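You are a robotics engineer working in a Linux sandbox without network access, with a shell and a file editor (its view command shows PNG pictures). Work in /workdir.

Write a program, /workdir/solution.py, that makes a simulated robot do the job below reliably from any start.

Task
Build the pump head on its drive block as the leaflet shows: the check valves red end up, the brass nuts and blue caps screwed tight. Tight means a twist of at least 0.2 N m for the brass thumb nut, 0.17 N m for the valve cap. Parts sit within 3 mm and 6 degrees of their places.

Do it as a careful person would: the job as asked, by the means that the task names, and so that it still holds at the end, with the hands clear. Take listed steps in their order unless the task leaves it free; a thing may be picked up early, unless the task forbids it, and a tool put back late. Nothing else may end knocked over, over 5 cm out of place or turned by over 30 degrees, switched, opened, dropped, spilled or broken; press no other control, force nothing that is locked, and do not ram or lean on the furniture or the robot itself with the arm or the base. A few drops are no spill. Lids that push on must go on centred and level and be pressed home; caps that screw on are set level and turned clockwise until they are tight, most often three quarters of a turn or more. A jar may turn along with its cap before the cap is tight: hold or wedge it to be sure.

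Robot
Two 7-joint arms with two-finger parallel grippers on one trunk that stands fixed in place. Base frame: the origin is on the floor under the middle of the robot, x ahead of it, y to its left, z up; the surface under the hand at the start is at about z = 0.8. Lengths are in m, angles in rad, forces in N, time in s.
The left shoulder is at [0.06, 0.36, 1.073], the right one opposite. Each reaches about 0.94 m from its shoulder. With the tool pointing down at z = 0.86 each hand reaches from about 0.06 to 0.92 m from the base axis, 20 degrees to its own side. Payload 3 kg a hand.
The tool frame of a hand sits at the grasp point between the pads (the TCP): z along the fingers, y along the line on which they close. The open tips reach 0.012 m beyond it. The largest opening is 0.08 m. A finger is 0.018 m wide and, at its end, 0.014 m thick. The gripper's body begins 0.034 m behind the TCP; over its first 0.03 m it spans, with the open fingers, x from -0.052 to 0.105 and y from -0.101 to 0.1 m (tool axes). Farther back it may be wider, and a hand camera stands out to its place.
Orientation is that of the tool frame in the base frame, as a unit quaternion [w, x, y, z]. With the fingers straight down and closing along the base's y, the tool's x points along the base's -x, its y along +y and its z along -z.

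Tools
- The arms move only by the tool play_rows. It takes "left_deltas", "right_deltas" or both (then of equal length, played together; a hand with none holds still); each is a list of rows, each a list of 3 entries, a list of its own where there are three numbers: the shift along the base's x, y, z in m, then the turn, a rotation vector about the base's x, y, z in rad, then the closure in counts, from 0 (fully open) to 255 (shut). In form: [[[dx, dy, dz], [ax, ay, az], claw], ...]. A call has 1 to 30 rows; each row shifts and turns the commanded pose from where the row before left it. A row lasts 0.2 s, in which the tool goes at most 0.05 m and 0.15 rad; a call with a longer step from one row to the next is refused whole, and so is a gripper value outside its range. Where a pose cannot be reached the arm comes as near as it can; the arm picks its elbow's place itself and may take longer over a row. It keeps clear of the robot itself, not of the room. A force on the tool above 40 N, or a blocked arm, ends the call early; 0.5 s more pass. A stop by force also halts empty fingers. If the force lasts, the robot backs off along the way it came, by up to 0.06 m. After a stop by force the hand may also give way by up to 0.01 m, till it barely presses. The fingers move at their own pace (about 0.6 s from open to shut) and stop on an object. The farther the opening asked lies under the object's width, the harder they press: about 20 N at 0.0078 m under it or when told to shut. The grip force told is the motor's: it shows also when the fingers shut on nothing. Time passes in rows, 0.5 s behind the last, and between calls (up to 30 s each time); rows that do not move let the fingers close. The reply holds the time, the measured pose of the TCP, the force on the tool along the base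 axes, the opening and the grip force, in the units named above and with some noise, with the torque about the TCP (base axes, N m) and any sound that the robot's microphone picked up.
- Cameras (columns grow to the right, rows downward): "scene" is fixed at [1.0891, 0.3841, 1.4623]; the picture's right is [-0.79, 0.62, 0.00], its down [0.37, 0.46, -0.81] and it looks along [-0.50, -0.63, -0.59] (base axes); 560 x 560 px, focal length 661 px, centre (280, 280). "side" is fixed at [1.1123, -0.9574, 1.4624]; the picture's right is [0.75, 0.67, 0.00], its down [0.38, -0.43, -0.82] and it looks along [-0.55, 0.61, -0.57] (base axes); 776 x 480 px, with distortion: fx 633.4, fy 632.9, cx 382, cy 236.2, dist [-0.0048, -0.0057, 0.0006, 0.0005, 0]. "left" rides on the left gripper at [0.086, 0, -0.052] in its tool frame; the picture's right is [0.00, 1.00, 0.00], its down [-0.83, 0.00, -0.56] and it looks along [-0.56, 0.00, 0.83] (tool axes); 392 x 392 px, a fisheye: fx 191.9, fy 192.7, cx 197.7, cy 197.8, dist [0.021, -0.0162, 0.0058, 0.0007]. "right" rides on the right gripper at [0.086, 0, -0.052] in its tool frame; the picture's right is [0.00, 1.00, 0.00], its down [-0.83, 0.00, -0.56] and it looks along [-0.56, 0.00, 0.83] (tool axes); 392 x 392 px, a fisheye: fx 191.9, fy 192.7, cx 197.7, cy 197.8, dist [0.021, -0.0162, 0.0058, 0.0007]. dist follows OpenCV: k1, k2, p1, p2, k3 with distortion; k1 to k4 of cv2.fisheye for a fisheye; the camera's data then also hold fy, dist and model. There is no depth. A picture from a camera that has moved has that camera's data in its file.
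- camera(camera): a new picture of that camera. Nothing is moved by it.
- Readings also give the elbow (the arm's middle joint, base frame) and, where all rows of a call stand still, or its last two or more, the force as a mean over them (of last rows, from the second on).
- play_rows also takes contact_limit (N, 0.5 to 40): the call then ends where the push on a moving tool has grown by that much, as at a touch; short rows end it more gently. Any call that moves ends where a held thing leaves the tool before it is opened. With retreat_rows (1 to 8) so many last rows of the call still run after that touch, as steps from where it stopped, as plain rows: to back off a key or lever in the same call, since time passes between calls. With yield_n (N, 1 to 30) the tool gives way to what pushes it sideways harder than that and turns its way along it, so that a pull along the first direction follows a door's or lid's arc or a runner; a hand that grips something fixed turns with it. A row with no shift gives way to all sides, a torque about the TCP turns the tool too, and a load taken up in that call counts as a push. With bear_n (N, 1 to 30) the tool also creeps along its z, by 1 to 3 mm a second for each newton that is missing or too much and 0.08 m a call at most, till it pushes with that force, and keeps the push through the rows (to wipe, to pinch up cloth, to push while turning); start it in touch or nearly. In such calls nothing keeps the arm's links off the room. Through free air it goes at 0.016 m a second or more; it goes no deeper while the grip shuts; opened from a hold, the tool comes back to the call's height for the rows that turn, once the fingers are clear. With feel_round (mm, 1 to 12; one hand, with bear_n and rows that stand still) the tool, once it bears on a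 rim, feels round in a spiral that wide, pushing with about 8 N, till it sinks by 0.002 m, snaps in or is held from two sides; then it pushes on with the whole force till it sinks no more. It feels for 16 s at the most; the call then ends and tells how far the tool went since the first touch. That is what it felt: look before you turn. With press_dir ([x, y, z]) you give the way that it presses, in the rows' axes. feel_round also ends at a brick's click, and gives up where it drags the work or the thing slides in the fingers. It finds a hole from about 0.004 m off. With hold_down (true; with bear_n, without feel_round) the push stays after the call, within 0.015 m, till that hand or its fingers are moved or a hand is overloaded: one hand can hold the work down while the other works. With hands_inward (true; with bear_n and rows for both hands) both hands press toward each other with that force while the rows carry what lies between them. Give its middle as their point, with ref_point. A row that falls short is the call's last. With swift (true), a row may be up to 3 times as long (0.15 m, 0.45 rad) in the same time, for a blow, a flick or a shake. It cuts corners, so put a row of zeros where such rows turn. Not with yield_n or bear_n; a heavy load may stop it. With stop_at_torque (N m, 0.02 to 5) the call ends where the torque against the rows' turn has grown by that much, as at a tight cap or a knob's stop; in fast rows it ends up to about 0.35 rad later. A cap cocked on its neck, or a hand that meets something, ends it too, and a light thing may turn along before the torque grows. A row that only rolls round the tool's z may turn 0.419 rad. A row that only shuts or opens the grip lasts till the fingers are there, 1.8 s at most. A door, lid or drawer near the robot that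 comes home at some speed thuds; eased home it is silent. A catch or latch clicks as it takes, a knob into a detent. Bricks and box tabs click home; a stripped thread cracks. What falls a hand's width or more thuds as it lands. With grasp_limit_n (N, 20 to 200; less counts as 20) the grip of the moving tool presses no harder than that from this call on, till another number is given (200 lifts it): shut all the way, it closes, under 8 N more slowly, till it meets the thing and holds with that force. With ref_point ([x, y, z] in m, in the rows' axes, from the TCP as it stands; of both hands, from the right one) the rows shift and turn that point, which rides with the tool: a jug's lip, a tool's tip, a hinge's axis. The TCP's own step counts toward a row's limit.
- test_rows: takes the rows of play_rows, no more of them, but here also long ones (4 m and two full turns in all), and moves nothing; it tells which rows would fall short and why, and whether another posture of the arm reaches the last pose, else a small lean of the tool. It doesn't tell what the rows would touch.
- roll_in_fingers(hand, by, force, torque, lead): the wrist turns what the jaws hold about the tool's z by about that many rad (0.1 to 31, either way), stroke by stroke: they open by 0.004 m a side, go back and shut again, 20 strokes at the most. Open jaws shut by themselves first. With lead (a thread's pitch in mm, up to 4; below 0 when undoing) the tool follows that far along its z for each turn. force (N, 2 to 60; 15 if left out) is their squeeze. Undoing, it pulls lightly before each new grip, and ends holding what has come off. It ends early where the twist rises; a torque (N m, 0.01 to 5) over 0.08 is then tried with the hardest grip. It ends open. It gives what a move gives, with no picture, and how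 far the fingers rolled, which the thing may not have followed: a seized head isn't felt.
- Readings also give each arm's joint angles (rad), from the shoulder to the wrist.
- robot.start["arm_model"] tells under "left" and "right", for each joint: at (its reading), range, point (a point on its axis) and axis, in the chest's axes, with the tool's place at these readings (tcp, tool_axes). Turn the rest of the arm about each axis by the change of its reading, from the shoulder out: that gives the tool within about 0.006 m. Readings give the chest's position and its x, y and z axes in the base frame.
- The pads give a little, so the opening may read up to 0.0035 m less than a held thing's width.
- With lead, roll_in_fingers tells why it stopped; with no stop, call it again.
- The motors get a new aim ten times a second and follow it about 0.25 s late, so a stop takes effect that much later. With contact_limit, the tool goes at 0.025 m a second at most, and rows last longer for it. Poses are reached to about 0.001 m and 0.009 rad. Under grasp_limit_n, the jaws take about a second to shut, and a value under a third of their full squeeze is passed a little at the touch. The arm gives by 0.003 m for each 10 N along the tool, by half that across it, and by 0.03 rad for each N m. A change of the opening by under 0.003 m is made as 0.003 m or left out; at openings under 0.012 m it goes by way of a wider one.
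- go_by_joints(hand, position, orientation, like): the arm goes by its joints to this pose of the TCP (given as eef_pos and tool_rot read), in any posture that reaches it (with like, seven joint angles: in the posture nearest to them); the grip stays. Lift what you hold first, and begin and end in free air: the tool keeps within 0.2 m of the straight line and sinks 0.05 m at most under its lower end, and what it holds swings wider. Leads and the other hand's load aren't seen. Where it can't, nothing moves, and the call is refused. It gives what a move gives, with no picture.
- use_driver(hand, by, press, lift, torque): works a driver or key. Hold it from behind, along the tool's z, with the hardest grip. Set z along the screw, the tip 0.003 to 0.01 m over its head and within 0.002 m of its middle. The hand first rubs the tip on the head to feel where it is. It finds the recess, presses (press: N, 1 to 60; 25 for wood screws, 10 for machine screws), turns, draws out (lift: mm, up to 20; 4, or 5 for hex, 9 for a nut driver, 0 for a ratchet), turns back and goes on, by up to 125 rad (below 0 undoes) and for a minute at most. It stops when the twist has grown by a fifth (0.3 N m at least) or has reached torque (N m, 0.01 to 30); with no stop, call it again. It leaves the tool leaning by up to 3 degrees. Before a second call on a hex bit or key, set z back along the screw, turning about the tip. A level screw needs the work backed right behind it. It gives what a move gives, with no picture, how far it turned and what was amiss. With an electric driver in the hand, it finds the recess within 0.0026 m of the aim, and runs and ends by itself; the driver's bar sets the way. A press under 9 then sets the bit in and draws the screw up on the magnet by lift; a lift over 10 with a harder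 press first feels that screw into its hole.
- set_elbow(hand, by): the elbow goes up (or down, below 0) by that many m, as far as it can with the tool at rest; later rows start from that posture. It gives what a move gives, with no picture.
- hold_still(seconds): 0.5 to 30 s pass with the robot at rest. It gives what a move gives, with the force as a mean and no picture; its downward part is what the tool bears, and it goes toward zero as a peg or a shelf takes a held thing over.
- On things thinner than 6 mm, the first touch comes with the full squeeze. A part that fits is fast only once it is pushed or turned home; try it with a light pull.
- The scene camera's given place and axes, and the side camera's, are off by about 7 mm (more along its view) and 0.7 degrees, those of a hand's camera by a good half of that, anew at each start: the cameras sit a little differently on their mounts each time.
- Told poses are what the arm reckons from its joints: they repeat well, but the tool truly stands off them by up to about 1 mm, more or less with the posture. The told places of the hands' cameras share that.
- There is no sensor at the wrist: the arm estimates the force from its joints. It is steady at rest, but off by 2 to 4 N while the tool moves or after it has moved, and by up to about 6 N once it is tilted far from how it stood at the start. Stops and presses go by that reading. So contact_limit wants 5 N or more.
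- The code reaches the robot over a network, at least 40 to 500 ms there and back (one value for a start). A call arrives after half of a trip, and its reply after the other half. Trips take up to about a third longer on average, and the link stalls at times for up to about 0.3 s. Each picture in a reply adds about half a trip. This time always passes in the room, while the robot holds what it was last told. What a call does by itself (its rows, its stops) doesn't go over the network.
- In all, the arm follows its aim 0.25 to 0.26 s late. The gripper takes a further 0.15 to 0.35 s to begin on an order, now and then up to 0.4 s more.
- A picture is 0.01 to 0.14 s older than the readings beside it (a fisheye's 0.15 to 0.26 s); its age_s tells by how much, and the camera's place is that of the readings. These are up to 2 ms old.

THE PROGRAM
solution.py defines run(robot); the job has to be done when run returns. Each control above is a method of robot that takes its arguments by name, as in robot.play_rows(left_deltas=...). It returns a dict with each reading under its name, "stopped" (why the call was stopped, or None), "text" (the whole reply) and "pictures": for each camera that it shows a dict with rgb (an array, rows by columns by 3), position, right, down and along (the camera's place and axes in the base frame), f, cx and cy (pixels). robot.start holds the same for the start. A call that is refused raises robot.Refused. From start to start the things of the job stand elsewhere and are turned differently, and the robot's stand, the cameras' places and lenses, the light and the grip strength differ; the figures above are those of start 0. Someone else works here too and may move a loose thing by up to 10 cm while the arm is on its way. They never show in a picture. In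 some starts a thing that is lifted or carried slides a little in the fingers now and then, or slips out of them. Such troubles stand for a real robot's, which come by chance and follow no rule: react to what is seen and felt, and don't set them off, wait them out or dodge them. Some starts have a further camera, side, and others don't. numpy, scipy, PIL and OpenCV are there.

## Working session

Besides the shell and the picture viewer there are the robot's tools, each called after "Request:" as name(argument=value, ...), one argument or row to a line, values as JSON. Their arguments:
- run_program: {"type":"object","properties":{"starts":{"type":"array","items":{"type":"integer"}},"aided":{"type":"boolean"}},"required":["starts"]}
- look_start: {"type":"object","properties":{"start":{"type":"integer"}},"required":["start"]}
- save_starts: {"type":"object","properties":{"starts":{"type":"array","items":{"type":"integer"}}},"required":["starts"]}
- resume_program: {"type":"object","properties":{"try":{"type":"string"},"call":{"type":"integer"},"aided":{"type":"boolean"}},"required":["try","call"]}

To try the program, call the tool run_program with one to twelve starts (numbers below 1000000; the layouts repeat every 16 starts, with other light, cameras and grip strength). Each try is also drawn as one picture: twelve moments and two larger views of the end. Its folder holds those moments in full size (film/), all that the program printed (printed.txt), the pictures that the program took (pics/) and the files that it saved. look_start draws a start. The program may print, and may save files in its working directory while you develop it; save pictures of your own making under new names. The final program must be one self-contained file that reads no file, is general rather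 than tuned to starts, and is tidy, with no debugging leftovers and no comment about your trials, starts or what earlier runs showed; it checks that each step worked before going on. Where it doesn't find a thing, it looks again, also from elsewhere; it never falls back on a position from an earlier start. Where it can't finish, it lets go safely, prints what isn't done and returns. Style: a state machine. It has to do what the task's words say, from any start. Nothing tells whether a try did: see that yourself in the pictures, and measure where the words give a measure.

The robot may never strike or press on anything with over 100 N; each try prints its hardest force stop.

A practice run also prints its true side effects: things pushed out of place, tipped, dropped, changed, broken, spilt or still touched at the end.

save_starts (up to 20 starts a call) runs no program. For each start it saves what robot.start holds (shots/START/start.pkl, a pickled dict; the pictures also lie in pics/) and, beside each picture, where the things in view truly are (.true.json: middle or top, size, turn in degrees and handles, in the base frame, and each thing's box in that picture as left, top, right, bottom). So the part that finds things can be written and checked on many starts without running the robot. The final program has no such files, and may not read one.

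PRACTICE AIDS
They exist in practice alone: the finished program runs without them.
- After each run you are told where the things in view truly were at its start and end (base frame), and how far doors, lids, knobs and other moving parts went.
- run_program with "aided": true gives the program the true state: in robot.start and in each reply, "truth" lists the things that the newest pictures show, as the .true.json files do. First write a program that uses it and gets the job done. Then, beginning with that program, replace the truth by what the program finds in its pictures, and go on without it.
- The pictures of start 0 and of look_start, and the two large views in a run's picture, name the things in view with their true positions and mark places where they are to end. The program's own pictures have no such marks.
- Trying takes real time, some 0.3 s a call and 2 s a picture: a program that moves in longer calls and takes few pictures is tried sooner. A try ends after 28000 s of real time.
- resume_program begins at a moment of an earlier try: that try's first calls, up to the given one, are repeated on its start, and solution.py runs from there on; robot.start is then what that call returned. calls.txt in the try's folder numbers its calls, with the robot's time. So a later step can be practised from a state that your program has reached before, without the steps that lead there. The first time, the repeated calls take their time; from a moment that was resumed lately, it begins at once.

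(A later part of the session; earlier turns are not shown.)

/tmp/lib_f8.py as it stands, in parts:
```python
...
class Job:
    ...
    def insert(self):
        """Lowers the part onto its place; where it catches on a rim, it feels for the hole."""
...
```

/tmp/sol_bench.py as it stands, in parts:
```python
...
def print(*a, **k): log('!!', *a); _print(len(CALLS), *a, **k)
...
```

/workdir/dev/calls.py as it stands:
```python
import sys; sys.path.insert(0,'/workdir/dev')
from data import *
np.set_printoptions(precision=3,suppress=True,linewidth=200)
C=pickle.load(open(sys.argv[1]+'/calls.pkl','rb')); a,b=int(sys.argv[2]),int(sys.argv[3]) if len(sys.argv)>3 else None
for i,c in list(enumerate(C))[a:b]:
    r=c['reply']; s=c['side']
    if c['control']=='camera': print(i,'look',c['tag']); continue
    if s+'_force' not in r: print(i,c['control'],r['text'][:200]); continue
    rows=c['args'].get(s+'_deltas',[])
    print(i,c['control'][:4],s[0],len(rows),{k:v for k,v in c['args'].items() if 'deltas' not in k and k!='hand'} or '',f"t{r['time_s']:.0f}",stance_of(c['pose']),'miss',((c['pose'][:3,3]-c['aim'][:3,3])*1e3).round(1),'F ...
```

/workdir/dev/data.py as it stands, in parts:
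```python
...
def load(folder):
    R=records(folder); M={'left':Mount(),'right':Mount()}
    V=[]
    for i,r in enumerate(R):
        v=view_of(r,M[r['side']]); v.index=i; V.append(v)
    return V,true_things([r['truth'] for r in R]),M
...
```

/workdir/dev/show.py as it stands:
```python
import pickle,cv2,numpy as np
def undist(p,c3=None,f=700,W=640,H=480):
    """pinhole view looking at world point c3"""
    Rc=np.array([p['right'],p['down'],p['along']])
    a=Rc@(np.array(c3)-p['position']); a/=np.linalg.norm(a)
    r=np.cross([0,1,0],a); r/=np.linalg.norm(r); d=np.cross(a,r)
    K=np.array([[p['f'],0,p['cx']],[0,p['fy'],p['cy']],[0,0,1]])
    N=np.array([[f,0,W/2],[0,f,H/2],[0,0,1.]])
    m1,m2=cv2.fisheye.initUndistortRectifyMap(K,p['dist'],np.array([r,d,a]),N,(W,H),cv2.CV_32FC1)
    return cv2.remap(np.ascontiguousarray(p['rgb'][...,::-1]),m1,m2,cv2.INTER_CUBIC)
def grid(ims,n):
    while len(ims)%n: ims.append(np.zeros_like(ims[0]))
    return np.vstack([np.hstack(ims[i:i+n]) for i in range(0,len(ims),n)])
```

View /workdir/runs/029_start55/film.png

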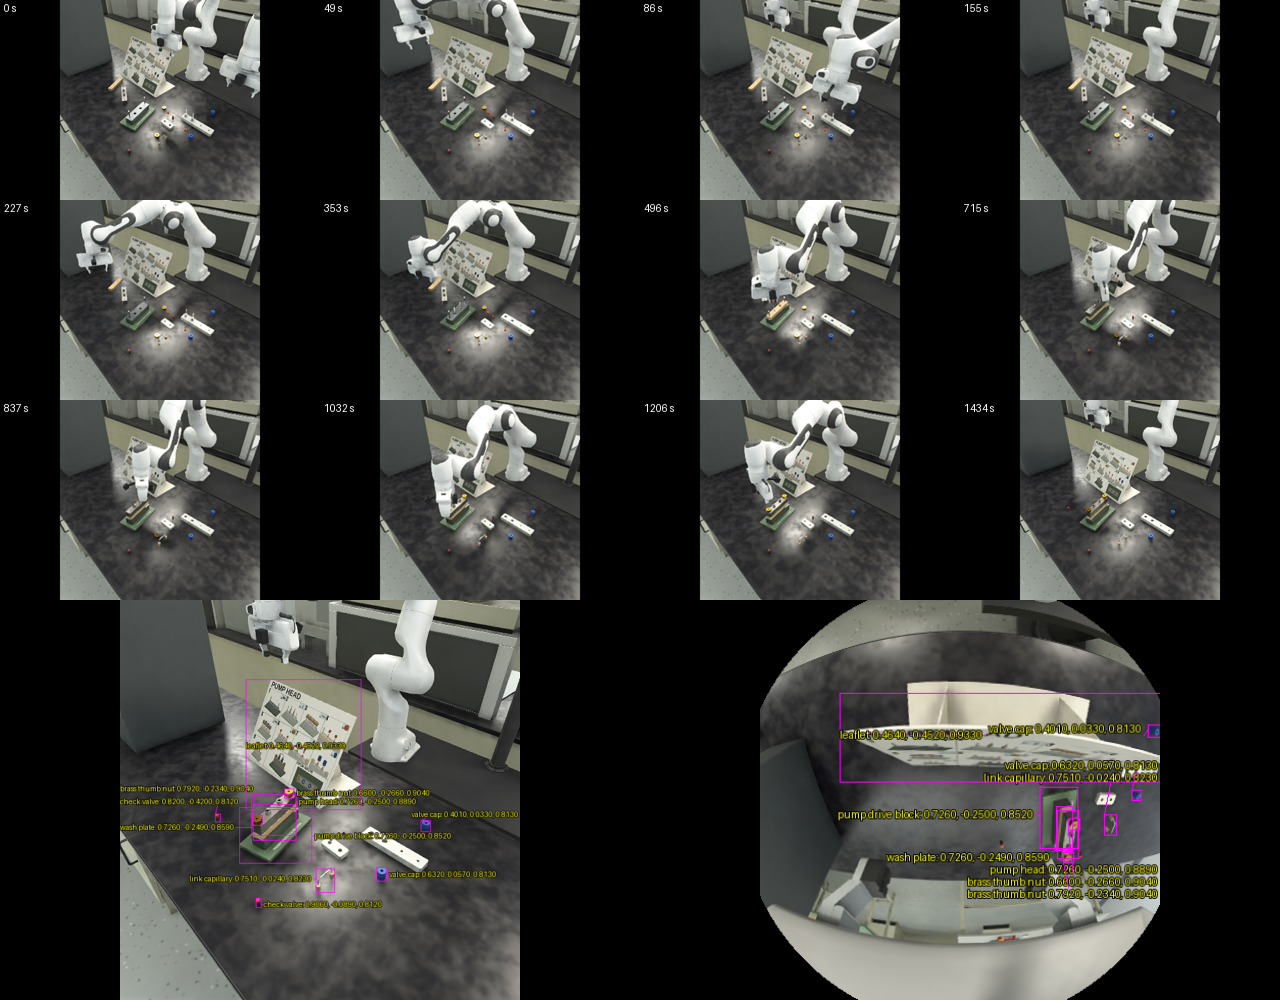

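```bash
cd /workdir && python3 dev/calls.py runs/029_start55 770 790 q; cat > /tmp/a.py <<'EOF'
import pickle,sys,numpy as np
C=pickle.load(open(f'/workdir/runs/{sys.argv[1]}/calls.pkl','rb')); last=None
for i,c in enumerate(C):
    for t in c['reply'].get('truth') or []:
        if t['name']==sys.argv[2]:
            p=np.round(t['centre'][:2]+[t['yaw']],3)
            if last is None or np.abs(p-last)[:2].max()>.002: print(i,c['tag'],c['reply'].get('time_s'),p); last=p
EOF
python3 /tmp/a.py 029_start55 leaflet; grep -n "leaflet" runs/029_start55/log.txt | head
```

```text
770 play r 1  t1336 [ 0.512 -0.176  0.817  2.912 -0.482 -0.001] miss [0.2 0.3 0.5] F [-2.5, -0.9, 0.6] w 0.0265 q [ 1.33  0.53 -0.89  2.61 -0.36 -0.18  1.18] 
771 look pick
772 play r 1  t1338 [ 0.512 -0.176  0.817  2.914 -0.481 -0.002] miss [0.2 0.3 0.4] F [-2.2, -1.0, 0.5] w 0.0085 q [ 1.33  0.53 -0.89  2.61 -0.36 -0.18  1.18] 
773 play r 4  t1339 [ 0.512 -0.176  0.842  2.914 -0.481 -0.002] miss [ 0.2 -0.2 25.6] F [-0.2, -1.6, -1.0] w 0.0085 q [ 1.42  0.45 -0.98  2.63 -0.36 -0.12  1.15] 
774 look pick
775 play r 18  t1344 [ 0.672 -0.311  0.965  1.94   0.319 -0.   ] miss [ 160.3 -134.6  123.7] F [-1.4, -0.3, 0.2] w 0.0085 q [ 2.33 -0.56 -2.22  1.84 -0.16  1.04  1.35] 
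776 play r 17  t1349 [ 0.814 -0.43   0.845  1.069  1.033  0.004] miss [ 142.  -119.4 -120.1] F [-1.8, 0.2, 2.8] w 0.0085 q [ 2.23 -1.22 -2.21  1.46  0.3   0.66  1.35] 
777 set_ r 0 {'by': 0.06146946934950481} t1350 [ 0.815 -0.429  0.845  1.069  1.033  0.004] miss [-0.1  0.7  1.1] F [-2.6, 0.1, 3.5] w 0.0085 q [ 2.54 -1.   -2.67  1.41  0.9   0.84  1.07] 
778 play r 10 {'contact_limit': 6} t1353 [ 0.815 -0.429  0.825  1.069  1.033  0.004] miss [ -0.2   0.5 -19.3] F [-1.2, -1.0, 2.1] w 0.0085 q [ 2.37 -1.14 -2.41  1.42  0.59  0.72  1.18] 
779 play r 1  t1354 [ 0.815 -0.429  0.825  1.069  1.033  0.004] miss [-0.2  0.5  1. ] F [-2.0, -1.3, 2.0] w 0.0255 q [ 2.37 -1.14 -2.41  1.42  0.59  0.72  1.18] 
780 play r 6  t1357 [ 0.814 -0.429  0.875  1.069  1.033  0.004] miss [-0.7  0.3 51.1] F [-1.8, -1.0, 1.9] w 0.0255 q [ 2.33 -1.05 -2.38  1.47  0.59  0.74  1.23] 
781 play r 1  t1358 [ 0.814 -0.429  0.875  1.069  1.033  0.004] miss [-0.7  0.3  1. ] F [-1.9, -1.0, 2.0] w 0.0798 q [ 2.33 -1.05 -2.38  1.47  0.59  0.74  1.23] 
782 play r 18  t1363 [ 0.724 -0.386  0.961  2.517  0.522 -0.002] miss [-91.1  44.2  86.4] F [-1.9, -0.3, 0.9] w 0.0798 q [ 2.53 -0.98 -2.28  1.12 -0.34  1.7   0.77] 
783 set_ r 0 {'by': 0.030427890813239378} t1365 [ 0.724 -0.385  0.961  2.516  0.52  -0.004] miss [0.  0.2 0.7] F [-1.1, 1.3, -0.6] w 0.0798 q [ 2.79 -0.83 -2.76  1.13  0.01  1.66  0.6 ] 
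784 play r 20  t1370 [ 0.835 -0.35   0.906 -2.327 -0.002  0.012] miss [111.1  35.6 -53.5] F [-0.6, -0.5, -0.4] w 0.0798 q [ 2.7  -1.11 -2.28  1.04 -0.8   1.28 -0.51] stopped in row 18 (right hand): the arm was blocked (forearm on something outside); the co
785 play r 6  t1372 [ 0.834 -0.349  0.957 -2.327 -0.002  0.012] miss [-0.8  0.5 50.2] F [-2.5, -0.7, 1.1] w 0.0798 q [ 2.7  -1.06 -2.24  1.   -0.78  1.36 -0.52] 
786 play r 8  t1374 [ 0.837 -0.352  0.946 -1.994  0.18   0.017] miss [  1.9  -2.1 -10.2] F [-1.0, -2.7, -1.8] w 0.0798 q [ 2.85 -1.15 -2.31  0.78 -0.9   1.54 -0.87] stopped in row 5 (right hand): the arm was blocked (forearm on something outside); the com
787 play r 6  t1376 [ 0.837 -0.351  0.987 -1.994  0.18   0.027] miss [ 0.8  0.8 40.6] F [-1.6, -1.7, -1.1] w 0.0798 q [ 2.86 -1.14 -2.22  0.7  -0.97  1.62 -0.88] stopped in row 5 (right hand): the arm was blocked (forearm on something outside); the com
788 play r 4  t1377 [ 0.839 -0.355  1.003 -1.999  0.18   0.039] miss [ 1.7 -4.  15.9] F [-1.0, -0.6, -2.0] w 0.0798 q [ 2.87 -1.16 -2.16  0.65 -1.03  1.66 -0.9 ] stopped in row 2 (right hand): the arm was blocked (forearm on something outside); the com
789 play r 3  t1378 [ 0.84  -0.354  1.013 -2.     0.177  0.053] miss [0.8 1.2 9.8] F [-0.4, -0.7, -0.2] w 0.0798 q [ 2.86 -1.16 -2.13  0.65 -1.06  1.67 -0.89] stopped in row 2 (right hand): the arm was blocked (forearm on something outside); the com
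0 survey 1.7 [ 0.44  -0.523 90.   ]
786 search 1373.8 [ 0.445 -0.507 90.   ]
787 recover 1375.5 [ 0.451 -0.492 89.   ]
788 recover 1376.7 [ 0.453 -0.48  89.   ]
790 recover 1378.8 [ 0.455 -0.478 89.   ]
792 recover 1381.0 [ 0.457 -0.461 89.   ]
793 recover 1382.1 [ 0.459 -0.453 88.   ]
794 recover 1383.3 [ 0.46  -0.448 89.   ]
795 recover 1384.4 [ 0.462 -0.431 89.   ]
796 recover 1386.5 [ 0.465 -0.4   89.   ]
797 recover 1387.9 [ 0.466 -0.398 89.   ]
798 search 1390.2 [ 0.465 -0.421 89.   ]
799 recover 1391.6 [ 0.466 -0.417 89.   ]
800 search 1394.1 [ 0.465 -0.432 90.   ]
803 recover 1398.8 [ 0.466 -0.426 89.   ]
804 search 1401.2 [ 0.463 -0.451 90.   ]
806 search 1405.5 [ 0.461 -0.456 90.   ]
807 recover 1408.1 [ 0.463 -0.446 90.   ]
808 search 1410.5 [ 0.464 -0.437 89.   ]
812 search 1417.8 [ 0.464 -0.441 89.   ]
813 recover 1419.3 [ 0.465 -0.438 89.   ]
814 search 1421.7 [ 0.463 -0.449 89.   ]
815 recover 1423.4 [ 0.464 -0.446 89.   ]
816 search 1425.9 [ 0.463 -0.456 89.   ]
817 finish 1427.5 [ 0.464 -0.452 89.   ]
3:  21   leaflet [0.77[ 0.441 -0.523] 0.55[1.138 0.562] 0.45[ 0.441 -0.462] 0.35[ 0.353 -0.523] 0.23[ 0.381 -0.588]] 
```

```bash
cd /workdir && python3 dev/calls.py runs/029_start49 204 242 q; python3 /tmp/a.py 029_start49 leaflet 2>/dev/null; grep -c test_rows runs/029_start49/calls.txt
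```

```text
204 play r 5  t361 [ 0.664 -0.298  0.921 -1.172 -0.003 -0.002] miss [-56.  -23.5  -0.7] F [-0.2, 0.9, 1.4] w 0.0796 q [ 0.    0.36  0.1   1.99 -0.05  0.79 -1.84] 
205 look inspect
206 play r 10  t381 [ 0.555 -0.433  1.058 -2.221 -0.005  0.003] miss [-110.2 -135.   136.5] F [-0.1, 0.1, 0.7] w 0.0796 q [-0.1  -0.13 -0.05  2.25 -0.    1.01 -1.06] 
207 play r 10  t383 [ 0.459 -0.551  1.179 -3.142  0.002 -0.002] miss [ -96.9 -118.4  119.8] F [-0.7, 0.3, 0.6] w 0.0796 q [-0.3  -0.38 -0.12  2.18 -0.04  1.34 -0.41] 
208 play l 12  t387 [0.615 0.367 1.058 1.779 0.282 0.006] miss [ 155.4 -182.9 -121.7] F [0.2, 0.7, 2.5] w 0.08 q [ 2.24 -0.15 -2.13  1.99 -0.42  1.2  -1.07] 
209 play l 10  t389 [0.739 0.221 0.96  0.69  0.506 0.003] miss [ 124.  -145.9  -97.6] F [0.7, 0.3, 0.5] w 0.08 q [ 2.62 -0.69 -2.18  1.77 -1.24  1.01 -1.45] 
210 set_ l 0 {'by': 0.03564621222824038} t391 [0.739 0.221 0.961 0.689 0.505 0.001] miss [0.4 1.1 0.4] F [0.4, 0.9, 1.9] w 0.08 q [ 2.84 -0.55 -2.49  1.79 -1.04  0.86 -1.52] 
211 play l 12  t394 [ 0.848  0.093  0.872 -0.264  0.705  0.01 ] miss [ 109.1 -126.7  -88.5] F [0.2, 1.1, -1.0] w 0.08 q [ 2.8  -1.28 -2.14  1.29 -1.69  0.58 -2.23] 
212 set_ l 0 {'by': 0.06959583894741583} t395 [ 0.848  0.093  0.872 -0.264  0.705  0.01 ] miss [0.7 1.6 0.2] F [0.5, 1.0, -1.9] w 0.08 q [ 2.82 -1.25 -2.18  1.29 -1.66  0.56 -2.22] 
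213 look approach
214 play l 9  t398 [ 0.827  0.016  0.872 -0.266  0.703  0.01 ] miss [-20.1 -75.5   0.2] F [0.8, 1.2, 0.5] w 0.08 q [ 2.86 -1.43 -1.93  1.25 -1.91  0.78 -2.17] 
215 set_ l 0 {'by': 0.09438215223579527} t398 [ 0.827  0.016  0.872 -0.266  0.703  0.01 ] miss [0.6 1.7 0.3] F [0.9, 1.6, 0.4] w 0.08 q [ 2.86 -1.43 -1.93  1.25 -1.91  0.78 -2.17] 
216 look approach
217 play l 6  t402 [ 0.827  0.016  0.925 -0.266  0.703  0.01 ] miss [-0.2 -0.4 52.6] F [2.1, 1.9, -0.7] w 0.08 q [ 2.83 -1.36 -1.88  1.29 -1.84  0.83 -2.21] 
218 play l 6  t408 [ 0.776  0.109  0.925 -0.267  0.303 -0.006] miss [-50.5  93.1  -0.2] F [0.4, 1.3, -0.5] w 0.08 q [ 2.62 -1.29 -1.78  1.47 -1.45  1.15 -2.46] 
219 set_ l 0 {'by': 0.1254621525993307} t410 [ 0.777  0.11   0.925 -0.267  0.303 -0.006] miss [ 0.5 -0.3  0.2] F [1.7, 0.5, -1.3] w 0.08 q [ 2.86 -0.87 -2.33  1.51 -0.86  0.78 -2.62] 
220 look search
221 play l 10  t433 [ 0.834  0.075  0.872  0.005  0.801 -0.006] miss [ 57.2 -35.2 -53.1] F [1.7, 1.3, 0.2] w 0.08 q [ 2.86 -1.22 -2.17  1.35 -1.95  0.73 -1.72] 
222 set_ l 0 {'by': 0.059549732952396406} t434 [ 0.834  0.075  0.872  0.005  0.801 -0.006] miss [ 0.2 -0.6 -0.1] F [2.0, 1.3, 0.0] w 0.08 q [ 2.86 -1.22 -2.17  1.35 -1.95  0.73 -1.72] 
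223 look approach
224 play l 7  t438 [ 0.834  0.035  0.891  0.004  0.801 -0.004] miss [  0.1 -39.8  19.5] F [1.5, 1.8, -0.4] w 0.08 q [ 2.86 -1.36 -1.95  1.3  -2.08  0.91 -1.81] 
225 set_ l 0 {'by': 0.0886736445385663} t439 [ 0.834  0.035  0.891  0.005  0.801 -0.006] miss [ 0.1  0.2 -0.4] F [1.4, 1.5, -0.4] w 0.08 q [ 2.86 -1.36 -1.95  1.3  -2.08  0.91 -1.81] 
226 look approach
227 play l 6  t443 [ 0.833  0.035  0.941  0.005  0.801 -0.006] miss [-0.7 -0.5 49.7] F [2.9, 1.1, -1.9] w 0.08 q [ 2.83 -1.3  -1.9   1.33 -2.01  0.95 -1.85] 
228 play l 7  t447 [ 0.829  0.114  0.924  0.006  0.301 -0.001] miss [ -5.2  79.  -17.2] F [2.0, 0.1, -1.2] w 0.08 q [ 2.79 -1.36 -1.78  1.17 -1.52  1.26 -2.31] 
229 set_ l 0 {'by': 0.0988021720074943} t448 [ 0.829  0.115  0.924  0.006  0.301 -0.001] miss [-0.5 -0.2 -0.6] F [1.5, 0.7, -0.2] w 0.08 q [ 2.84 -1.2  -2.03  1.18 -1.26  1.11 -2.33] 
230 look search
231 play l 6  t450 [ 0.751  0.033  0.924  0.006  0.301 -0.001] miss [-77.8 -82.3  -0.5] F [2.7, 1.8, 0.3] w 0.08 q [ 2.85 -1.11 -2.    1.42 -1.3   1.1  -2.09] 
232 set_ l 0 {'by': 0.07796522104643966} t451 [ 0.752  0.033  0.924  0.006  0.301 -0.001] miss [-0.  -0.  -0.5] F [2.7, 1.7, 0.1] w 0.08 q [ 2.85 -1.11 -2.    1.42 -1.3   1.1  -2.09] 
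233 look search
234 play l 8  t473 [ 0.835  0.076  0.874 -0.006  0.7   -0.117] miss [ 83.1  43.7 -50.6] F [1.3, 1.9, -1.8] w 0.08 q [ 2.81 -1.26 -2.12  1.34 -1.77  0.65 -1.94] 
235 set_ l 0 {'by': 0.07067647647152953} t474 [ 0.835  0.076  0.874 -0.006  0.7   -0.117] miss [-0.1 -0.4 -0.1] F [1.2, 2.1, -1.2] w 0.08 q [ 2.83 -1.23 -2.17  1.33 -1.73  0.62 -1.93] 
236 look approach
237 play l 7  t478 [ 0.834  0.037  0.894 -0.006  0.7   -0.117] miss [ -0.7 -40.   19.8] F [1.4, 1.5, -0.7] w 0.08 q [ 2.86 -1.31 -2.02  1.28 -1.81  0.76 -1.96] 
238 set_ l 0 {'by': 0.08077189803555918} t479 [ 0.834  0.037  0.894 -0.006  0.7   -0.117] miss [-0.7 -0.  -0.2] F [1.4, 1.6, -0.8] w 0.08 q [ 2.86 -1.31 -2.02  1.28 -1.81  0.76 -1.96] 
239 look approach
240 play l 6  t483 [ 0.834  0.036  0.944 -0.006  0.7   -0.117] miss [ 0.2 -0.1 49.9] F [1.1, 0.4, -1.6] w 0.08 q [ 2.83 -1.25 -1.97  1.31 -1.75  0.81 -2.  ] 
241 play l 6  t486 [ 0.773  0.09   0.925 -0.004  0.301  0.003] miss [-61.5  53.4 -19.2] F [1.9, -0.4, -0.9] w 0.08 q [ 2.71 -1.2  -1.88  1.44 -1.4   1.16 -2.16] 
0 survey 1.4 [ 0.434 -0.412 89.   ]
1632
```

```bash
cd /workdir && cat > /tmp/a.py <<'EOF'
import pickle,sys,glob,numpy as np
sys.path.insert(0,'/workdir/dev')
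from data import *
np.set_printoptions(precision=2,suppress=True,linewidth=200)
for d in sorted(glob.glob('/workdir/runs/029_*'))+sorted(glob.glob('/workdir/runs/026_*')):
    C=pickle.load(open(d+'/calls.pkl','rb')); out=[]; st={'left':0,'right':0}; prev={}
    n=fl=0
    for i,c in enumerate(C):
        s=c['side']; q=c['reply'].get(s+'_joint angles')
        if q is None: continue
        f=int(abs(q[0]-q[2])/2>1.57); n+=1; fl+=f
        if f!=st[s]: out.append(f"{i}{s[0]}{'+' if f else '-'}{c['tag'][:3]}")
        st[s]=f
    print(d[-11:],f'{fl}/{n}',' '.join(out))
EOF
python3 /tmp/a.py; python3 dev/calls.py runs/029_start49 0 60 q | grep -v look | cut -c1-170; python3 -c "
import pickle; s=pickle.load(open('/workdir/shots/1/start.pkl','rb')); print(s['arm_model']['left'])"
```

```text
029_start49 198/331 76l+swe
029_start50 0/995 
029_start51 25/1187 270l+set 272l-set 276l+app 343l-app
029_start55 43/659 775r+set 818r-fin
029_start56 0/1033 
029_start57 0/1082 
029_start58 0/937 
029_start59 0/1480 
029_start60 0/1086 
029_start61 0/1111 
029_start62 0/1051 
029_start63 0/1122 
/026_start0 0/841 
/026_start1 0/919 
026_start10 0/290 
026_start11 0/340 
026_start12 0/146 
026_start13 0/982 
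026_start14 0/121 
/026_start3 68/455 340l+app 389l-sea 496l+app 550l-sea
/026_start4 0/915 
/026_start5 0/982 
/026_start6 0/922 
/026_start8 0/131 
0 play l 4  t1 [ 0.332  0.051  1.145  3.142 -0.     0.   ] miss [-0.2 -0.1 20.2] F [0.4, 0.4, -0.4] w 0.08 q [ 0.71 -0.47  0.12  2.35  0.06  1.26  0.8 ] 
1 play l 16  t5 [ 0.459  0.55   1.18   3.142 -0.     0.   ] miss [127.4 499.   35.2] F [0.7, 1.2, 1.5] w 0.08 q [ 0.4  -0.51 -0.69  2.17 -0.32  1.39 -0.16] 
2 play r 5  t7 [ 0.45  -0.35   1.145  3.142 -0.     0.   ] miss [ 0.2 -0.3 29.9] F [0.0, 0.2, 0.5] w 0.08 q [ 0.06 -0.53 -0.02  2.4  -0.01  1.27  0.04] 
3 play r 9  t10 [ 0.46  -0.55   1.18   3.142 -0.     0.   ] miss [  10.8 -200.6   35.1] F [0.0, -1.1, 0.2] w 0.08 q [-0.08 -0.39 -0.31  2.18 -0.12  1.34 -0.34] 
4 play l 6  t12 [ 0.517  0.5    1.14  -3.139  0.299 -0.002] miss [ 57.1 -49.8 -40.4] F [0.9, 2.0, 1.3] w 0.08 q [ 0.51 -0.09 -0.74  1.93 -0.13  1.57 -0.2 ] 
6 play l 12  t15 [ 0.516  0.15   1.14  -3.139  0.299 -0.002] miss [  -1.  -349.6   -0.1] F [2.1, 0.0, -0.1] w 0.08 q [ 0.73 -0.   -0.34  1.85  0.11  1.57  0.37] 
8 play l 15  t19 [ 0.719  0.217  1.14  -1.571  0.302 -0.001] miss [202.   67.5  -0.4] F [0.6, 0.8, -1.7] w 0.08 q [ 0.62  0.4  -0.61  1.44  0.54  1.38  1.51] 
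10 play l 12  t22 [ 0.72   0.568  1.14  -1.571  0.302 -0.001] miss [ -0.2 350.3  -0.2] F [0.0, 0.4, -1.8] w 0.08 q [ 0.03  0.64 -0.68  1.08  0.64  1.7   1.02] 
12 play l 15  t26 [ 0.459  0.551  1.179  3.14   0.    -0.002] miss [-261.   -16.6   39.1] F [0.1, 1.3, 0.6] w 0.08 q [ 0.34 -0.49 -0.65  2.17 -0.3   1.37 -0.19] 
13 play r 6  t28 [ 0.518 -0.499  1.14   3.14   0.297 -0.002] miss [ 57.6  50.6 -40.4] F [-0.1, 0.3, -0.8] w 0.08 q [-0.02 -0.07 -0.24  1.93 -0.09  1.57 -0.24] 
15 play r 12  t32 [ 0.517 -0.149  1.14   3.14   0.297 -0.002] miss [  0.  350.6   0.1] F [-0.8, -0.8, 0.0] w 0.08 q [0.27 0.   0.12 1.85 0.11 1.57 0.37] 
17 play r 15  t36 [ 0.721 -0.217  1.14   1.571  0.3    0.001] miss [203.2 -67.2   0.2] F [-1.2, 1.4, -0.2] w 0.08 q [ 0.19  0.35 -0.07  1.45  0.33  1.32  1.62] 
19 play r 12  t39 [ 0.721 -0.567  1.14   1.571  0.3    0.001] miss [   0.6 -350.     0.2] F [-0.2, 2.0, 0.3] w 0.08 q [-0.24  0.56 -0.22  1.1   0.39  1.62  1.13] 
21 play r 15  t46 [ 0.69  -0.422  1.034 -2.951  0.139 -0.001] miss [ -29.6  144.8 -106.5] F [-0.2, 0.2, 1.1] w 0.08 q [-0.09  0.37  0.01  1.64 -0.04  1.27 -0.26] 
22 play r 14  t49 [ 0.665 -0.301  0.943 -1.466 -0.    -0.003] miss [-25.  122.  -89.9] F [-0.9, -1.3, 0.3] w 0.08 q [-0.14  0.34  0.25  1.97 -0.11  0.85 -1.5 ] 
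24 play r 15  t53 [ 0.663 -0.299  0.943 -3.04   0.002 -0.   ] miss [-2.9  1.8  0.4] F [-0.2, 0.1, 0.6] w 0.08 q [ 0.06  0.32  0.04  1.98 -0.02  0.84  0.01] 
26 play r 6  t56 [ 0.724 -0.292  0.939 -3.039  0.403 -0.   ] miss [60.8  6.7 -4.1] F [0.6, 0.4, 0.3] w 0.08 q [ 0.08  0.78  0.04  1.19 -0.02  1.57  0.01] 
28 play r 8  t58 [ 0.62  -0.303  0.966 -3.041 -0.3   -0.003] miss [-104.9  -10.3   27.7] F [-1.3, 0.3, -0.2] w 0.08 q [ 0.05  0.08  0.05  2.37 -0.01  0.39  0.01] 
30 play r 15  t62 [ 0.674 -0.384  0.938  1.674  0.003 -0.   ] miss [ 53.7 -81.2 -27. ] F [-1.4, 0.9, 0.3] w 0.08 q [ 0.1   0.35 -0.15  1.96  0.08  0.84  1.38] 
32 play r 6  t64 [ 0.665 -0.296  0.943  1.674  0.003 -0.   ] miss [-9.  88.7  5.4] F [-1.7, 0.3, 0.3] w 0.08 q [ 0.21  0.33 -0.11  1.98  0.05  0.84  1.54] 
34 play r 14  t68 [ 0.46  -0.55   1.18  -3.14  -0.002 -0.002] miss [-205.2 -254.   237.5] F [-0.7, 1.3, 0.3] w 0.08 q [ 0.04 -0.41 -0.41  2.18 -0.16  1.35 -0.3 ] 
35 play l 13  t72 [0.52  0.271 1.096 1.643 0.108 0.002] miss [  60.  -278.7  -84.1] F [0.9, 1.6, 0.6] w 0.08 q [ 0.84 -0.28 -0.57  2.26 -0.27  1.18 -1.09] 
36 play l 3  t73 [0.523 0.271 1.097 1.636 0.105 0.002] miss [ 2.7 -0.6  1.1] F [1.8, 1.4, -0.5] w 0.08 q [ 0.85 -0.28 -0.58  2.25 -0.27  1.18 -1.11] 
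37 play l 13  t76 [ 0.584 -0.009  1.013  0.135  0.211 -0.004] miss [  62.2 -279.6  -83.3] F [1.3, 0.6, -1.1] w 0.08 q [ 1.02  0.28 -0.4   1.93 -0.05  0.8  -2.34] 
38 play l 12  t79 [ 0.634 -0.238  0.944 -1.095  0.3   -0.003] miss [  50.8 -228.5  -68.7] F [-0.4, 1.4, -1.5] w 0.08 q [ 0.76  0.92  0.04  1.07  0.08  0.87 -3.49] 
40 play l 13  t83 [ 0.607 -0.214  0.963  0.13   0.098 -0.004] miss [-26.4  24.6  17.9] F [0.6, 2.2, 0.3] w 0.08 q [ 0.96  0.93 -0.24  0.95  0.12  1.21 -2.24] 
41 play l 10  t86 [ 0.583 -0.191  0.961  1.219 -0.075 -0.006] miss [-23.8  23.   -1.9] F [0.5, 0.9, 0.7] w 0.08 q [ 1.03  0.8  -0.36  1.2   0.36  1.16 -1.28] 
42 play l 17  t90 [ 0.622 -0.25   0.947  2.307 -0.255 -0.003] miss [ 39.1 -56.6 -14.6] F [1.6, 1.1, -1.1] w 0.08 q [ 1.11  1.02 -0.53  0.98  0.52  1.   -0.2 ] 
44 play l 13  t93 [ 0.6   -0.223  0.964  1.082 -0.021  0.001] miss [-22.2  28.4  16.5] F [-0.2, 1.3, -0.7] w 0.08 q [ 0.95  1.04 -0.31  0.74  0.3   1.38 -1.32] 
45 play l 10  t96 [ 0.581 -0.198  0.962 -0.008  0.188 -0.001] miss [-19.6  25.8  -2.7] F [1.7, 0.8, -1.1] w 0.08 q [ 1.08  0.74 -0.32  1.32  0.09  0.98 -2.35] 
46 play l 18  t100 [ 0.637 -0.244  0.938 -1.1    0.397  0.003] miss [ 56.5 -44.7 -24.2] F [1.1, 0.3, -1.8] w 0.08 q [ 0.7   0.91  0.15  1.15  0.01  0.7  -3.48] 
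48 play l 14  t104 [ 0.613 -0.222  0.966  0.128  0.147  0.003] miss [-24.6  23.3  27.2] F [0.1, 1.9, -1.7] w 0.08 q [ 0.93  0.96 -0.19  0.89  0.04  1.22 -2.19] 
49 play l 10  t107 [ 0.591 -0.202  0.963  1.216 -0.078 -0.007] miss [-21.7  20.7  -2.3] F [1.0, 0.4, -0.2] w 0.08 q [ 0.98  0.85 -0.29  1.1   0.3   1.19 -1.25] 
50 play l 15  t111 [ 0.635 -0.265  0.966  2.31  -0.303 -0.004] miss [ 44.7 -62.4   3.1] F [-0.3, 1.3, -1.1] w 0.08 q [ 1.04  1.06 -0.44  0.84  0.43  1.01 -0.14] 
52 play l 15  t115 [ 0.59  -0.2    0.963  1.083 -0.083 -0.002] miss [-44.   64.9  -2.5] F [0.3, 0.4, -0.4] w 0.08 q [ 0.94  0.84 -0.25  1.1   0.28  1.2  -1.38] 
53 play l 10  t118 [ 0.612 -0.219  0.964 -0.008  0.104 -0.008] miss [ 21.8 -19.2   2.2] F [0.7, -0.2, -0.9] w 0.08 q [ 0.88  0.95 -0.11  0.91  0.02  1.21 -2.34] 
54 play l 15  t121 [ 0.633 -0.239  0.916 -1.095  0.301 -0.004] miss [ 21.3 -19.5 -47.4] F [0.7, 0.4, -1.9] w 0.08 q [ 0.72  0.96  0.13  1.08 -0.01  0.82 -3.46] 
56 play l 17  t126 [ 0.601 -0.2    0.963  0.413  0.008 -0.002] miss [-32.8  38.1  48.6] F [0.7, 0.6, 0.2] w 0.08 q [ 0.89  0.9  -0.16  0.97  0.12  1.27 -1.97] 
57 play l 19  t130 [ 0.651 -0.235  0.949  1.783 -0.253 -0.003] miss [ 49.1 -35.  -13.5] F [1.1, 0.7, -1.6] w 0.08 q [ 0.88  1.09 -0.27  0.75  0.42  1.13 -0.73] 
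59 play l 11  t134 [ 0.494  0.035  0.966  1.782  0.298 -0.002] miss [-157.3  271.5   18. ] F [1.3, -0.1, 0.7] w 0.08 q [ 1.25  0.27 -0.58  2.02 -0.04  1.12 -0.67] 
{'at': [0.45221, -0.10838, 0.08273, 1.98496, 0.00785, 1.26484, 0.53075], 'range': [[-2.86234, 2.86234], [-1.72788, 1.72788], [-2.86234, 2.86234], [0.10472, 3.03687], [-2.86234, 2.86234], [-0.57596, 3.12414], [-3.64774, 2.07694]], 'point': [[0.06, 0.36, 0.0], [0.06, 0.36, 0.0], [0.0293, 0.3749, 0.3141], [0.0998, 0.3331, 0.323], [0.4364, 0.1342, 0.2859], [0.4364, 0.1342, 0.2859], [0.5123, 0.0897, 0.1789]], 'axis': [[0.0, 0.0, -1.0], [0.437, 0.8994, 0.0], [0.0973, -0.0473, -0.9941], [0.5094, 0.8605, 0.0089], [-0.8218, 0.4834, 0.3015], [0.5074, 0.8617, 0.0014], [-0.0004, -0.0014, 1.0]], 'slides': [False, False, False, False, False, False, False], 'tcp': [0.5124, 0.0898, 0.0789], 'tool_axes': [[-1.0, 0.0013, -0.0004], [0.0013, 1.0, 0.0014], [0.0004, 0.0014, -1.0]]}
```

```bash
cd /workdir && python3 dev/calls.py runs/029_start49 59 84 q | grep -v look | cut -c1-180;  echo; python3 dev/calls.py runs/029_start51 262 282 q | grep -v look | cut -c1-180; echo; python3 dev/calls.py runs/026_start3 334 344 q | grep -v look | cut -c1-180; python3 dev/calls.py runs/029_start55 756 771 q | grep -v look | cut -c1-180; grep -rn "go_by_joints" dev/*.py | head
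```

```text
59 play l 11  t134 [ 0.494  0.035  0.966  1.782  0.298 -0.002] miss [-157.3  271.5   18. ] F [1.3, -0.1, 0.7] w 0.08 q [ 1.25  0.27 -0.58  2.02 -0.04  1.12 -0.67] 
61 play l 8  t136 [ 0.674  0.035  0.966  1.782  0.298 -0.002] miss [179.7   0.6   1. ] F [1.5, 0.0, 1.9] w 0.08 q [ 0.91  0.76 -0.53  1.3   0.13  1.35 -0.93] 
63 play l 11  t140 [0.8   0.056 0.966 0.739 0.296 0.002] miss [125.3  21.5   1.1] F [-0.3, 1.9, 1.1] w 0.08 q [ 0.65  0.93 -0.36  1.    0.02  1.12 -1.97] 
65 play l 9  t142 [0.8   0.285 0.967 0.736 0.296 0.002] miss [ -0.7 230.3   1.7] F [0.4, 0.1, -0.1] w 0.08 q [ 0.49  0.66 -0.44  1.52  0.04  0.83 -2.27] 
67 play l 8  t145 [ 0.609  0.285  0.966  0.739  0.295 -0.   ] miss [-191.     0.2    1.3] F [1.4, 1.5, -0.1] w 0.08 q [ 0.71  0.11 -0.54  2.3  -0.32  0.59 -1.97] 
69 play l 8  t148 [0.43  0.285 0.966 0.739 0.296 0.002] miss [-180.6    0.6    1.1] F [0.4, 1.0, 1.7] w 0.08 q [ 0.7  -0.45 -0.48  2.82 -0.74  0.7  -1.59] 
71 play l 9  t150 [ 0.47   0.515  0.966  0.739  0.295 -0.   ] miss [ 39.5 230.1   1. ] F [1.0, 2.6, -0.5] w 0.08 q [ 0.52 -0.38 -0.93  2.69 -0.83  0.54 -2.13] 
73 play l 10  t153 [0.73  0.514 0.966 0.736 0.295 0.   ] miss [259.1  -0.2   1.2] F [1.6, 2.1, -0.7] w 0.08 q [ 0.47  0.55 -0.75  1.84  0.34  0.65 -2.8 ] 
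75 play l 12  t157 [ 0.58   0.534  1.086  2.072  0.129 -0.002] miss [-150.9   20.   121.3] F [0.0, 1.2, -0.7] w 0.08 q [ 1.23  0.25 -1.6   2.02  0.13  1.14 -1.5 ] 
76 play l 11  t160 [ 0.46   0.55   1.182  3.14  -0.006 -0.006] miss [-120.7   15.9   97.7] F [0.9, -0.3, -0.4] w 0.08 q [ 1.52  0.7  -2.25  2.15  0.53  1.48 -0.91] 
77 play l 3  t161 [ 0.46   0.551  1.18   3.14  -0.     0.002] miss [ 0.4  0.5 -1.6] F [0.9, 0.5, -0.3] w 0.08 q [ 1.51  0.7  -2.24  2.14  0.53  1.49 -0.91] 
78 set_ l 0 {'by': 0.04854079849462778} t162 [0.46  0.551 1.18  3.14  0.002 0.002] miss [-0.1  1.   0.1] F [-0.2, 1.1, -0.4] w 0.08 q [ 2.22  0.4  -2.74  2.17  0.16  1.35 -0.58] 
79 play r 16  t166 [ 0.547 -0.1    0.965 -3.137  0.301 -0.001] miss [  87.2  450.5 -214.9] F [-0.2, -1.5, -0.2] w 0.08 q [0.38 0.28 0.08 1.94 0.12 1.19 0.39] 
81 play r 8  t169 [ 0.727 -0.1    0.965 -3.137  0.301 -0.001] miss [179.8   0.    0.2] F [-0.5, 0.1, 0.6] w 0.08 q [0.32 0.88 0.04 0.95 0.07 1.59 0.34] 
83 play r 10  t172 [ 0.787 -0.137  0.965  2.095  0.299  0.001] miss [ 59.9 -37.1   0.3] F [-0.7, 0.2, 0.5] w 0.08 q [ 0.26  0.89 -0.05  0.98  0.33  1.38  1.19] 

262 play l 1  t443 [ 0.883 -0.019  0.818 -0.521  0.9    0.   ] miss [ 1.  -0.6  1.7] F [2.5, 4.9, 4.4] w 0.0307 q [ 0.27  1.53  0.38  0.62 -0.46  0.14 -3.12] 
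263 play l 2  t444 [ 0.882 -0.019  0.817 -0.521  0.9    0.   ] miss [-0.8 -0.2 -0.5] F [1.9, 5.2, 4.2] w 0.0307 q [ 0.27  1.52  0.37  0.64 -0.47  0.13 -3.11] 
264 play l 2  t445 [ 0.882 -0.018  0.818 -0.524  0.899  0.001] miss [0.8 0.7 0.6] F [2.1, 4.1, 3.2] w 0.0307 q [ 0.27  1.53  0.38  0.63 -0.47  0.13 -3.12] 
265 play l 2  t446 [ 0.881 -0.019  0.816 -0.523  0.9   -0.001] miss [-0.8 -0.4 -1.1] F [1.4, 4.2, 3.2] w 0.0307 q [ 0.27  1.53  0.38  0.64 -0.47  0.13 -3.12] 
267 play l 1  t448 [ 0.881 -0.019  0.816 -0.523  0.9   -0.001] miss [-0.3 -0.2 -0.5] F [1.6, 4.3, 3.0] w 0.0129 q [ 0.27  1.53  0.38  0.64 -0.47  0.13 -3.12] 
268 play l 4  t449 [ 0.882 -0.018  0.841 -0.523  0.9   -0.001] miss [-0.2 -0.1 24.2] F [2.1, 3.9, 2.7] w 0.0129 q [ 0.25  1.42  0.35  0.77 -0.49  0.1  -3.06] 
270 play l 30  t456 [ 0.433  0.04   0.944  0.001  0.9   -0.003] miss [-448.5   57.9  102.3] F [1.5, 4.6, 4.6] w 0.0129 q [ 2.41  0.82 -1.51  2.74 -0.16 -0.16 -1.82] 
271 play l 8  t458 [ 0.433  0.04   0.835  0.001  0.9   -0.003] miss [  -1.5   -0.2 -109. ] F [1.3, 3.6, 3.4] w 0.0129 q [ 2.16  1.06 -1.14  2.67 -0.09 -0.35 -1.63] 
272 set_ l 0 {'by': 0.15476519056000004} t461 [ 0.433  0.039  0.836  0.001  0.9   -0.003] miss [-1.1 -0.9 -0.9] F [0.8, 4.7, 2.5] w 0.0129 q [ 1.8   0.78 -0.64  2.52  1.04 -0.52 -2
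273 play l 11 {'contact_limit': 6} t463 [ 0.433  0.039  0.816 -0.     0.9   -0.004] miss [ -1.3  -0.6 -20.3] F [1.4, 4.5, 4.5] w 0.0129 q [ 1.86  0.88 -0.7   2.54  0.9  -0.48 -2.6 
274 play l 1  t465 [ 0.433  0.039  0.816 -0.     0.9   -0.004] miss [-1.2 -0.6 -0.2] F [1.5, 4.5, 4.6] w 0.0297 q [ 1.86  0.88 -0.7   2.54  0.9  -0.48 -2.6 ] 
275 play l 6  t466 [ 0.434  0.039  0.866 -0.     0.9   -0.004] miss [-0.8 -0.7 49.7] F [0.6, 4.9, 1.6] w 0.0297 q [ 2.02  0.79 -0.86  2.59  0.95 -0.38 -2.7 ] 
276 play l 13  t470 [ 0.443  0.232  0.989  1.177  0.562 -0.002] miss [  8.9 191.5 122.5] F [-0.3, 0.1, 1.0] w 0.0297 q [ 2.29  1.24 -1.74  2.6   0.76  1.04 -2.09] 
277 set_ l 0 {'by': 0.2097999062863356} t472 [ 0.443  0.231  0.989  1.177  0.562 -0.002] miss [-0.7 -0.  -0.5] F [-0.5, 0.5, 1.8] w 0.0297 q [ 2.81  0.4  -2.29  2.64 -0.36  0.85 -1
278 play l 10  t475 [ 0.452  0.402  1.091  2.225  0.261 -0.003] miss [  7.7 171.2 101.1] F [-0.5, -1.0, 0.0] w 0.0297 q [ 2.25  0.57 -2.37  2.41  0.16  1.27 -1.19] 
279 play l 10  t477 [ 0.46   0.551  1.179 -3.142  0.004 -0.004] miss [  7.4 149.6  88.4] F [0.4, 0.4, -0.1] w 0.0297 q [ 1.95  0.47 -2.52  2.17  0.27  1.37 -0.68] 
280 play r 25  t483 [ 0.479  0.1    0.868 -1.574  0.001 -0.001] miss [  18.8  650.  -312.5] F [-1.8, -2.9, 0.1] w 0.0799 q [ 0.32  0.57  0.54  1.93 -0.41  0.76 -0.47] 

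334 play l 6  t721 [ 0.561 -0.002  0.925 -0.786  0.303  0.004] miss [59.7 75.9  0.4] F [0.1, 1.1, 0.6] w 0.08 q [-0.26  0.48  0.87  2.14 -0.67  0.46 -2.86] 
336 play l 6  t725 [ 0.473  0.07   0.925 -0.786  0.303  0.004] miss [-86.3  72.2   0.4] F [-0.2, 2.4, 0.9] w 0.08 q [-0.78  0.19  1.32  2.56 -0.4   0.26 -3.04] 
338 play l 6  t728 [ 0.401 -0.016  0.925 -0.786  0.303  0.004] miss [-72.6 -86.6   0.6] F [-0.8, 0.9, -0.1] w 0.08 q [-0.43  0.14  1.2   2.55 -0.47  0.27 -2.74] 
340 play l 25  t738 [ 0.476 -0.088  0.891  0.52   0.2    0.003] miss [ 75.3 -72.  -33.7] F [-0.3, 3.6, 3.1] w 0.08 q [-1.57 -0.55  2.4   2.01  0.26  0.7  -1.91] 
342 play l 8  t742 [ 0.497 -0.006  0.871  0.52   0.2    0.003] miss [ 22.4  81.2 -19.8] F [0.4, 0.6, 1.9] w 0.08 q [-1.64 -0.48  2.38  2.19  0.25  0.56 -2.02] 
756 play r 11 {'contact_limit': 6} t1311 [ 0.52  -0.179  0.814 -1.805 -0.003 -0.   ] miss [  0.2   0.7 -19.4] F [-0.9, 0.5, 0.0] w 0.0232 q [ 0.14  0.35  0.21  2.41 -0.18  0.4  -0.
757 play r 1  t1313 [ 0.521 -0.18   0.814 -1.805  0.    -0.   ] miss [ 0.7 -0.1  0.4] F [-0.9, 0.1, -0.9] w 0.0403 q [ 0.13  0.35  0.21  2.41 -0.18  0.4  -0.83] 
758 play r 6  t1315 [ 0.52  -0.18   0.864 -1.805  0.    -0.   ] miss [-0.4 -0.2 50.3] F [-1.0, -1.5, 1.2] w 0.0403 q [ 0.1   0.21  0.26  2.42 -0.11  0.52 -0.88] 
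759 play r 1  t1316 [ 0.52  -0.18   0.864 -1.805  0.    -0.   ] miss [-0.3 -0.2  0.2] F [-1.1, -1.6, 1.5] w 0.08 q [ 0.1   0.21  0.26  2.42 -0.11  0.52 -0.88] 
760 play r 11  t1320 [ 0.554 -0.164  0.875 -2.723 -0.281 -0.008] miss [34.1 16.3 11.3] F [-1.5, -0.5, 1.3] w 0.08 q [ 0.27  0.23  0.1   2.47 -0.01  0.16 -0.05] 
761 play r 10  t1323 [ 0.578 -0.152  0.872  2.903 -0.482 -0.003] miss [24.  12.  -3.2] F [-1.7, -3.1, 0.9] w 0.08 q [ 1.21  0.42 -0.81  2.42 -0.31  0.05  1.05] 
763 play r 7  t1326 [ 0.568 -0.191  0.891  2.903 -0.482 -0.003] miss [ -9.7 -38.5  19.8] F [-1.2, 0.1, -0.8] w 0.08 q [ 1.27  0.33 -0.94  2.51 -0.38  0.04  1.02] 
765 play r 7  t1328 [ 0.51  -0.178  0.872  2.903 -0.482 -0.003] miss [-58.   13.8 -20. ] F [-1.0, -0.4, 0.3] w 0.08 q [ 1.56  0.37 -1.14  2.65 -0.4  -0.04  1.14] 
767 play r 1  t1331 [ 0.51  -0.178  0.872  2.903 -0.482 -0.003] miss [ 0.4 -0.1  0. ] F [-1.0, -0.4, 0.3] w 0.0265 q [ 1.56  0.37 -1.14  2.65 -0.4  -0.04  1.14] 
768 play r 3  t1332 [ 0.512 -0.176  0.856  2.906 -0.482 -0.002] miss [  1.7   1.3 -15.3] F [-0.1, -1.5, 0.5] w 0.0265 q [ 1.48  0.41 -1.05  2.64 -0.38 -0.08  1.15] 
769 play r 9 {'contact_limit': 7} t1335 [ 0.512 -0.176  0.817  2.912 -0.482 -0.001] miss [  0.3   0.2 -39.8] F [-2.1, -1.1, 0.9] w 0.0265 q [ 1.33  0.53 -0.89  2.61 -0.36 -0.18  1.
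770 play r 1  t1336 [ 0.512 -0.176  0.817  2.912 -0.482 -0.001] miss [0.2 0.3 0.5] F [-2.5, -0.9, 0.6] w 0.0265 q [ 1.33  0.53 -0.89  2.61 -0.36 -0.18  1.18] 
```

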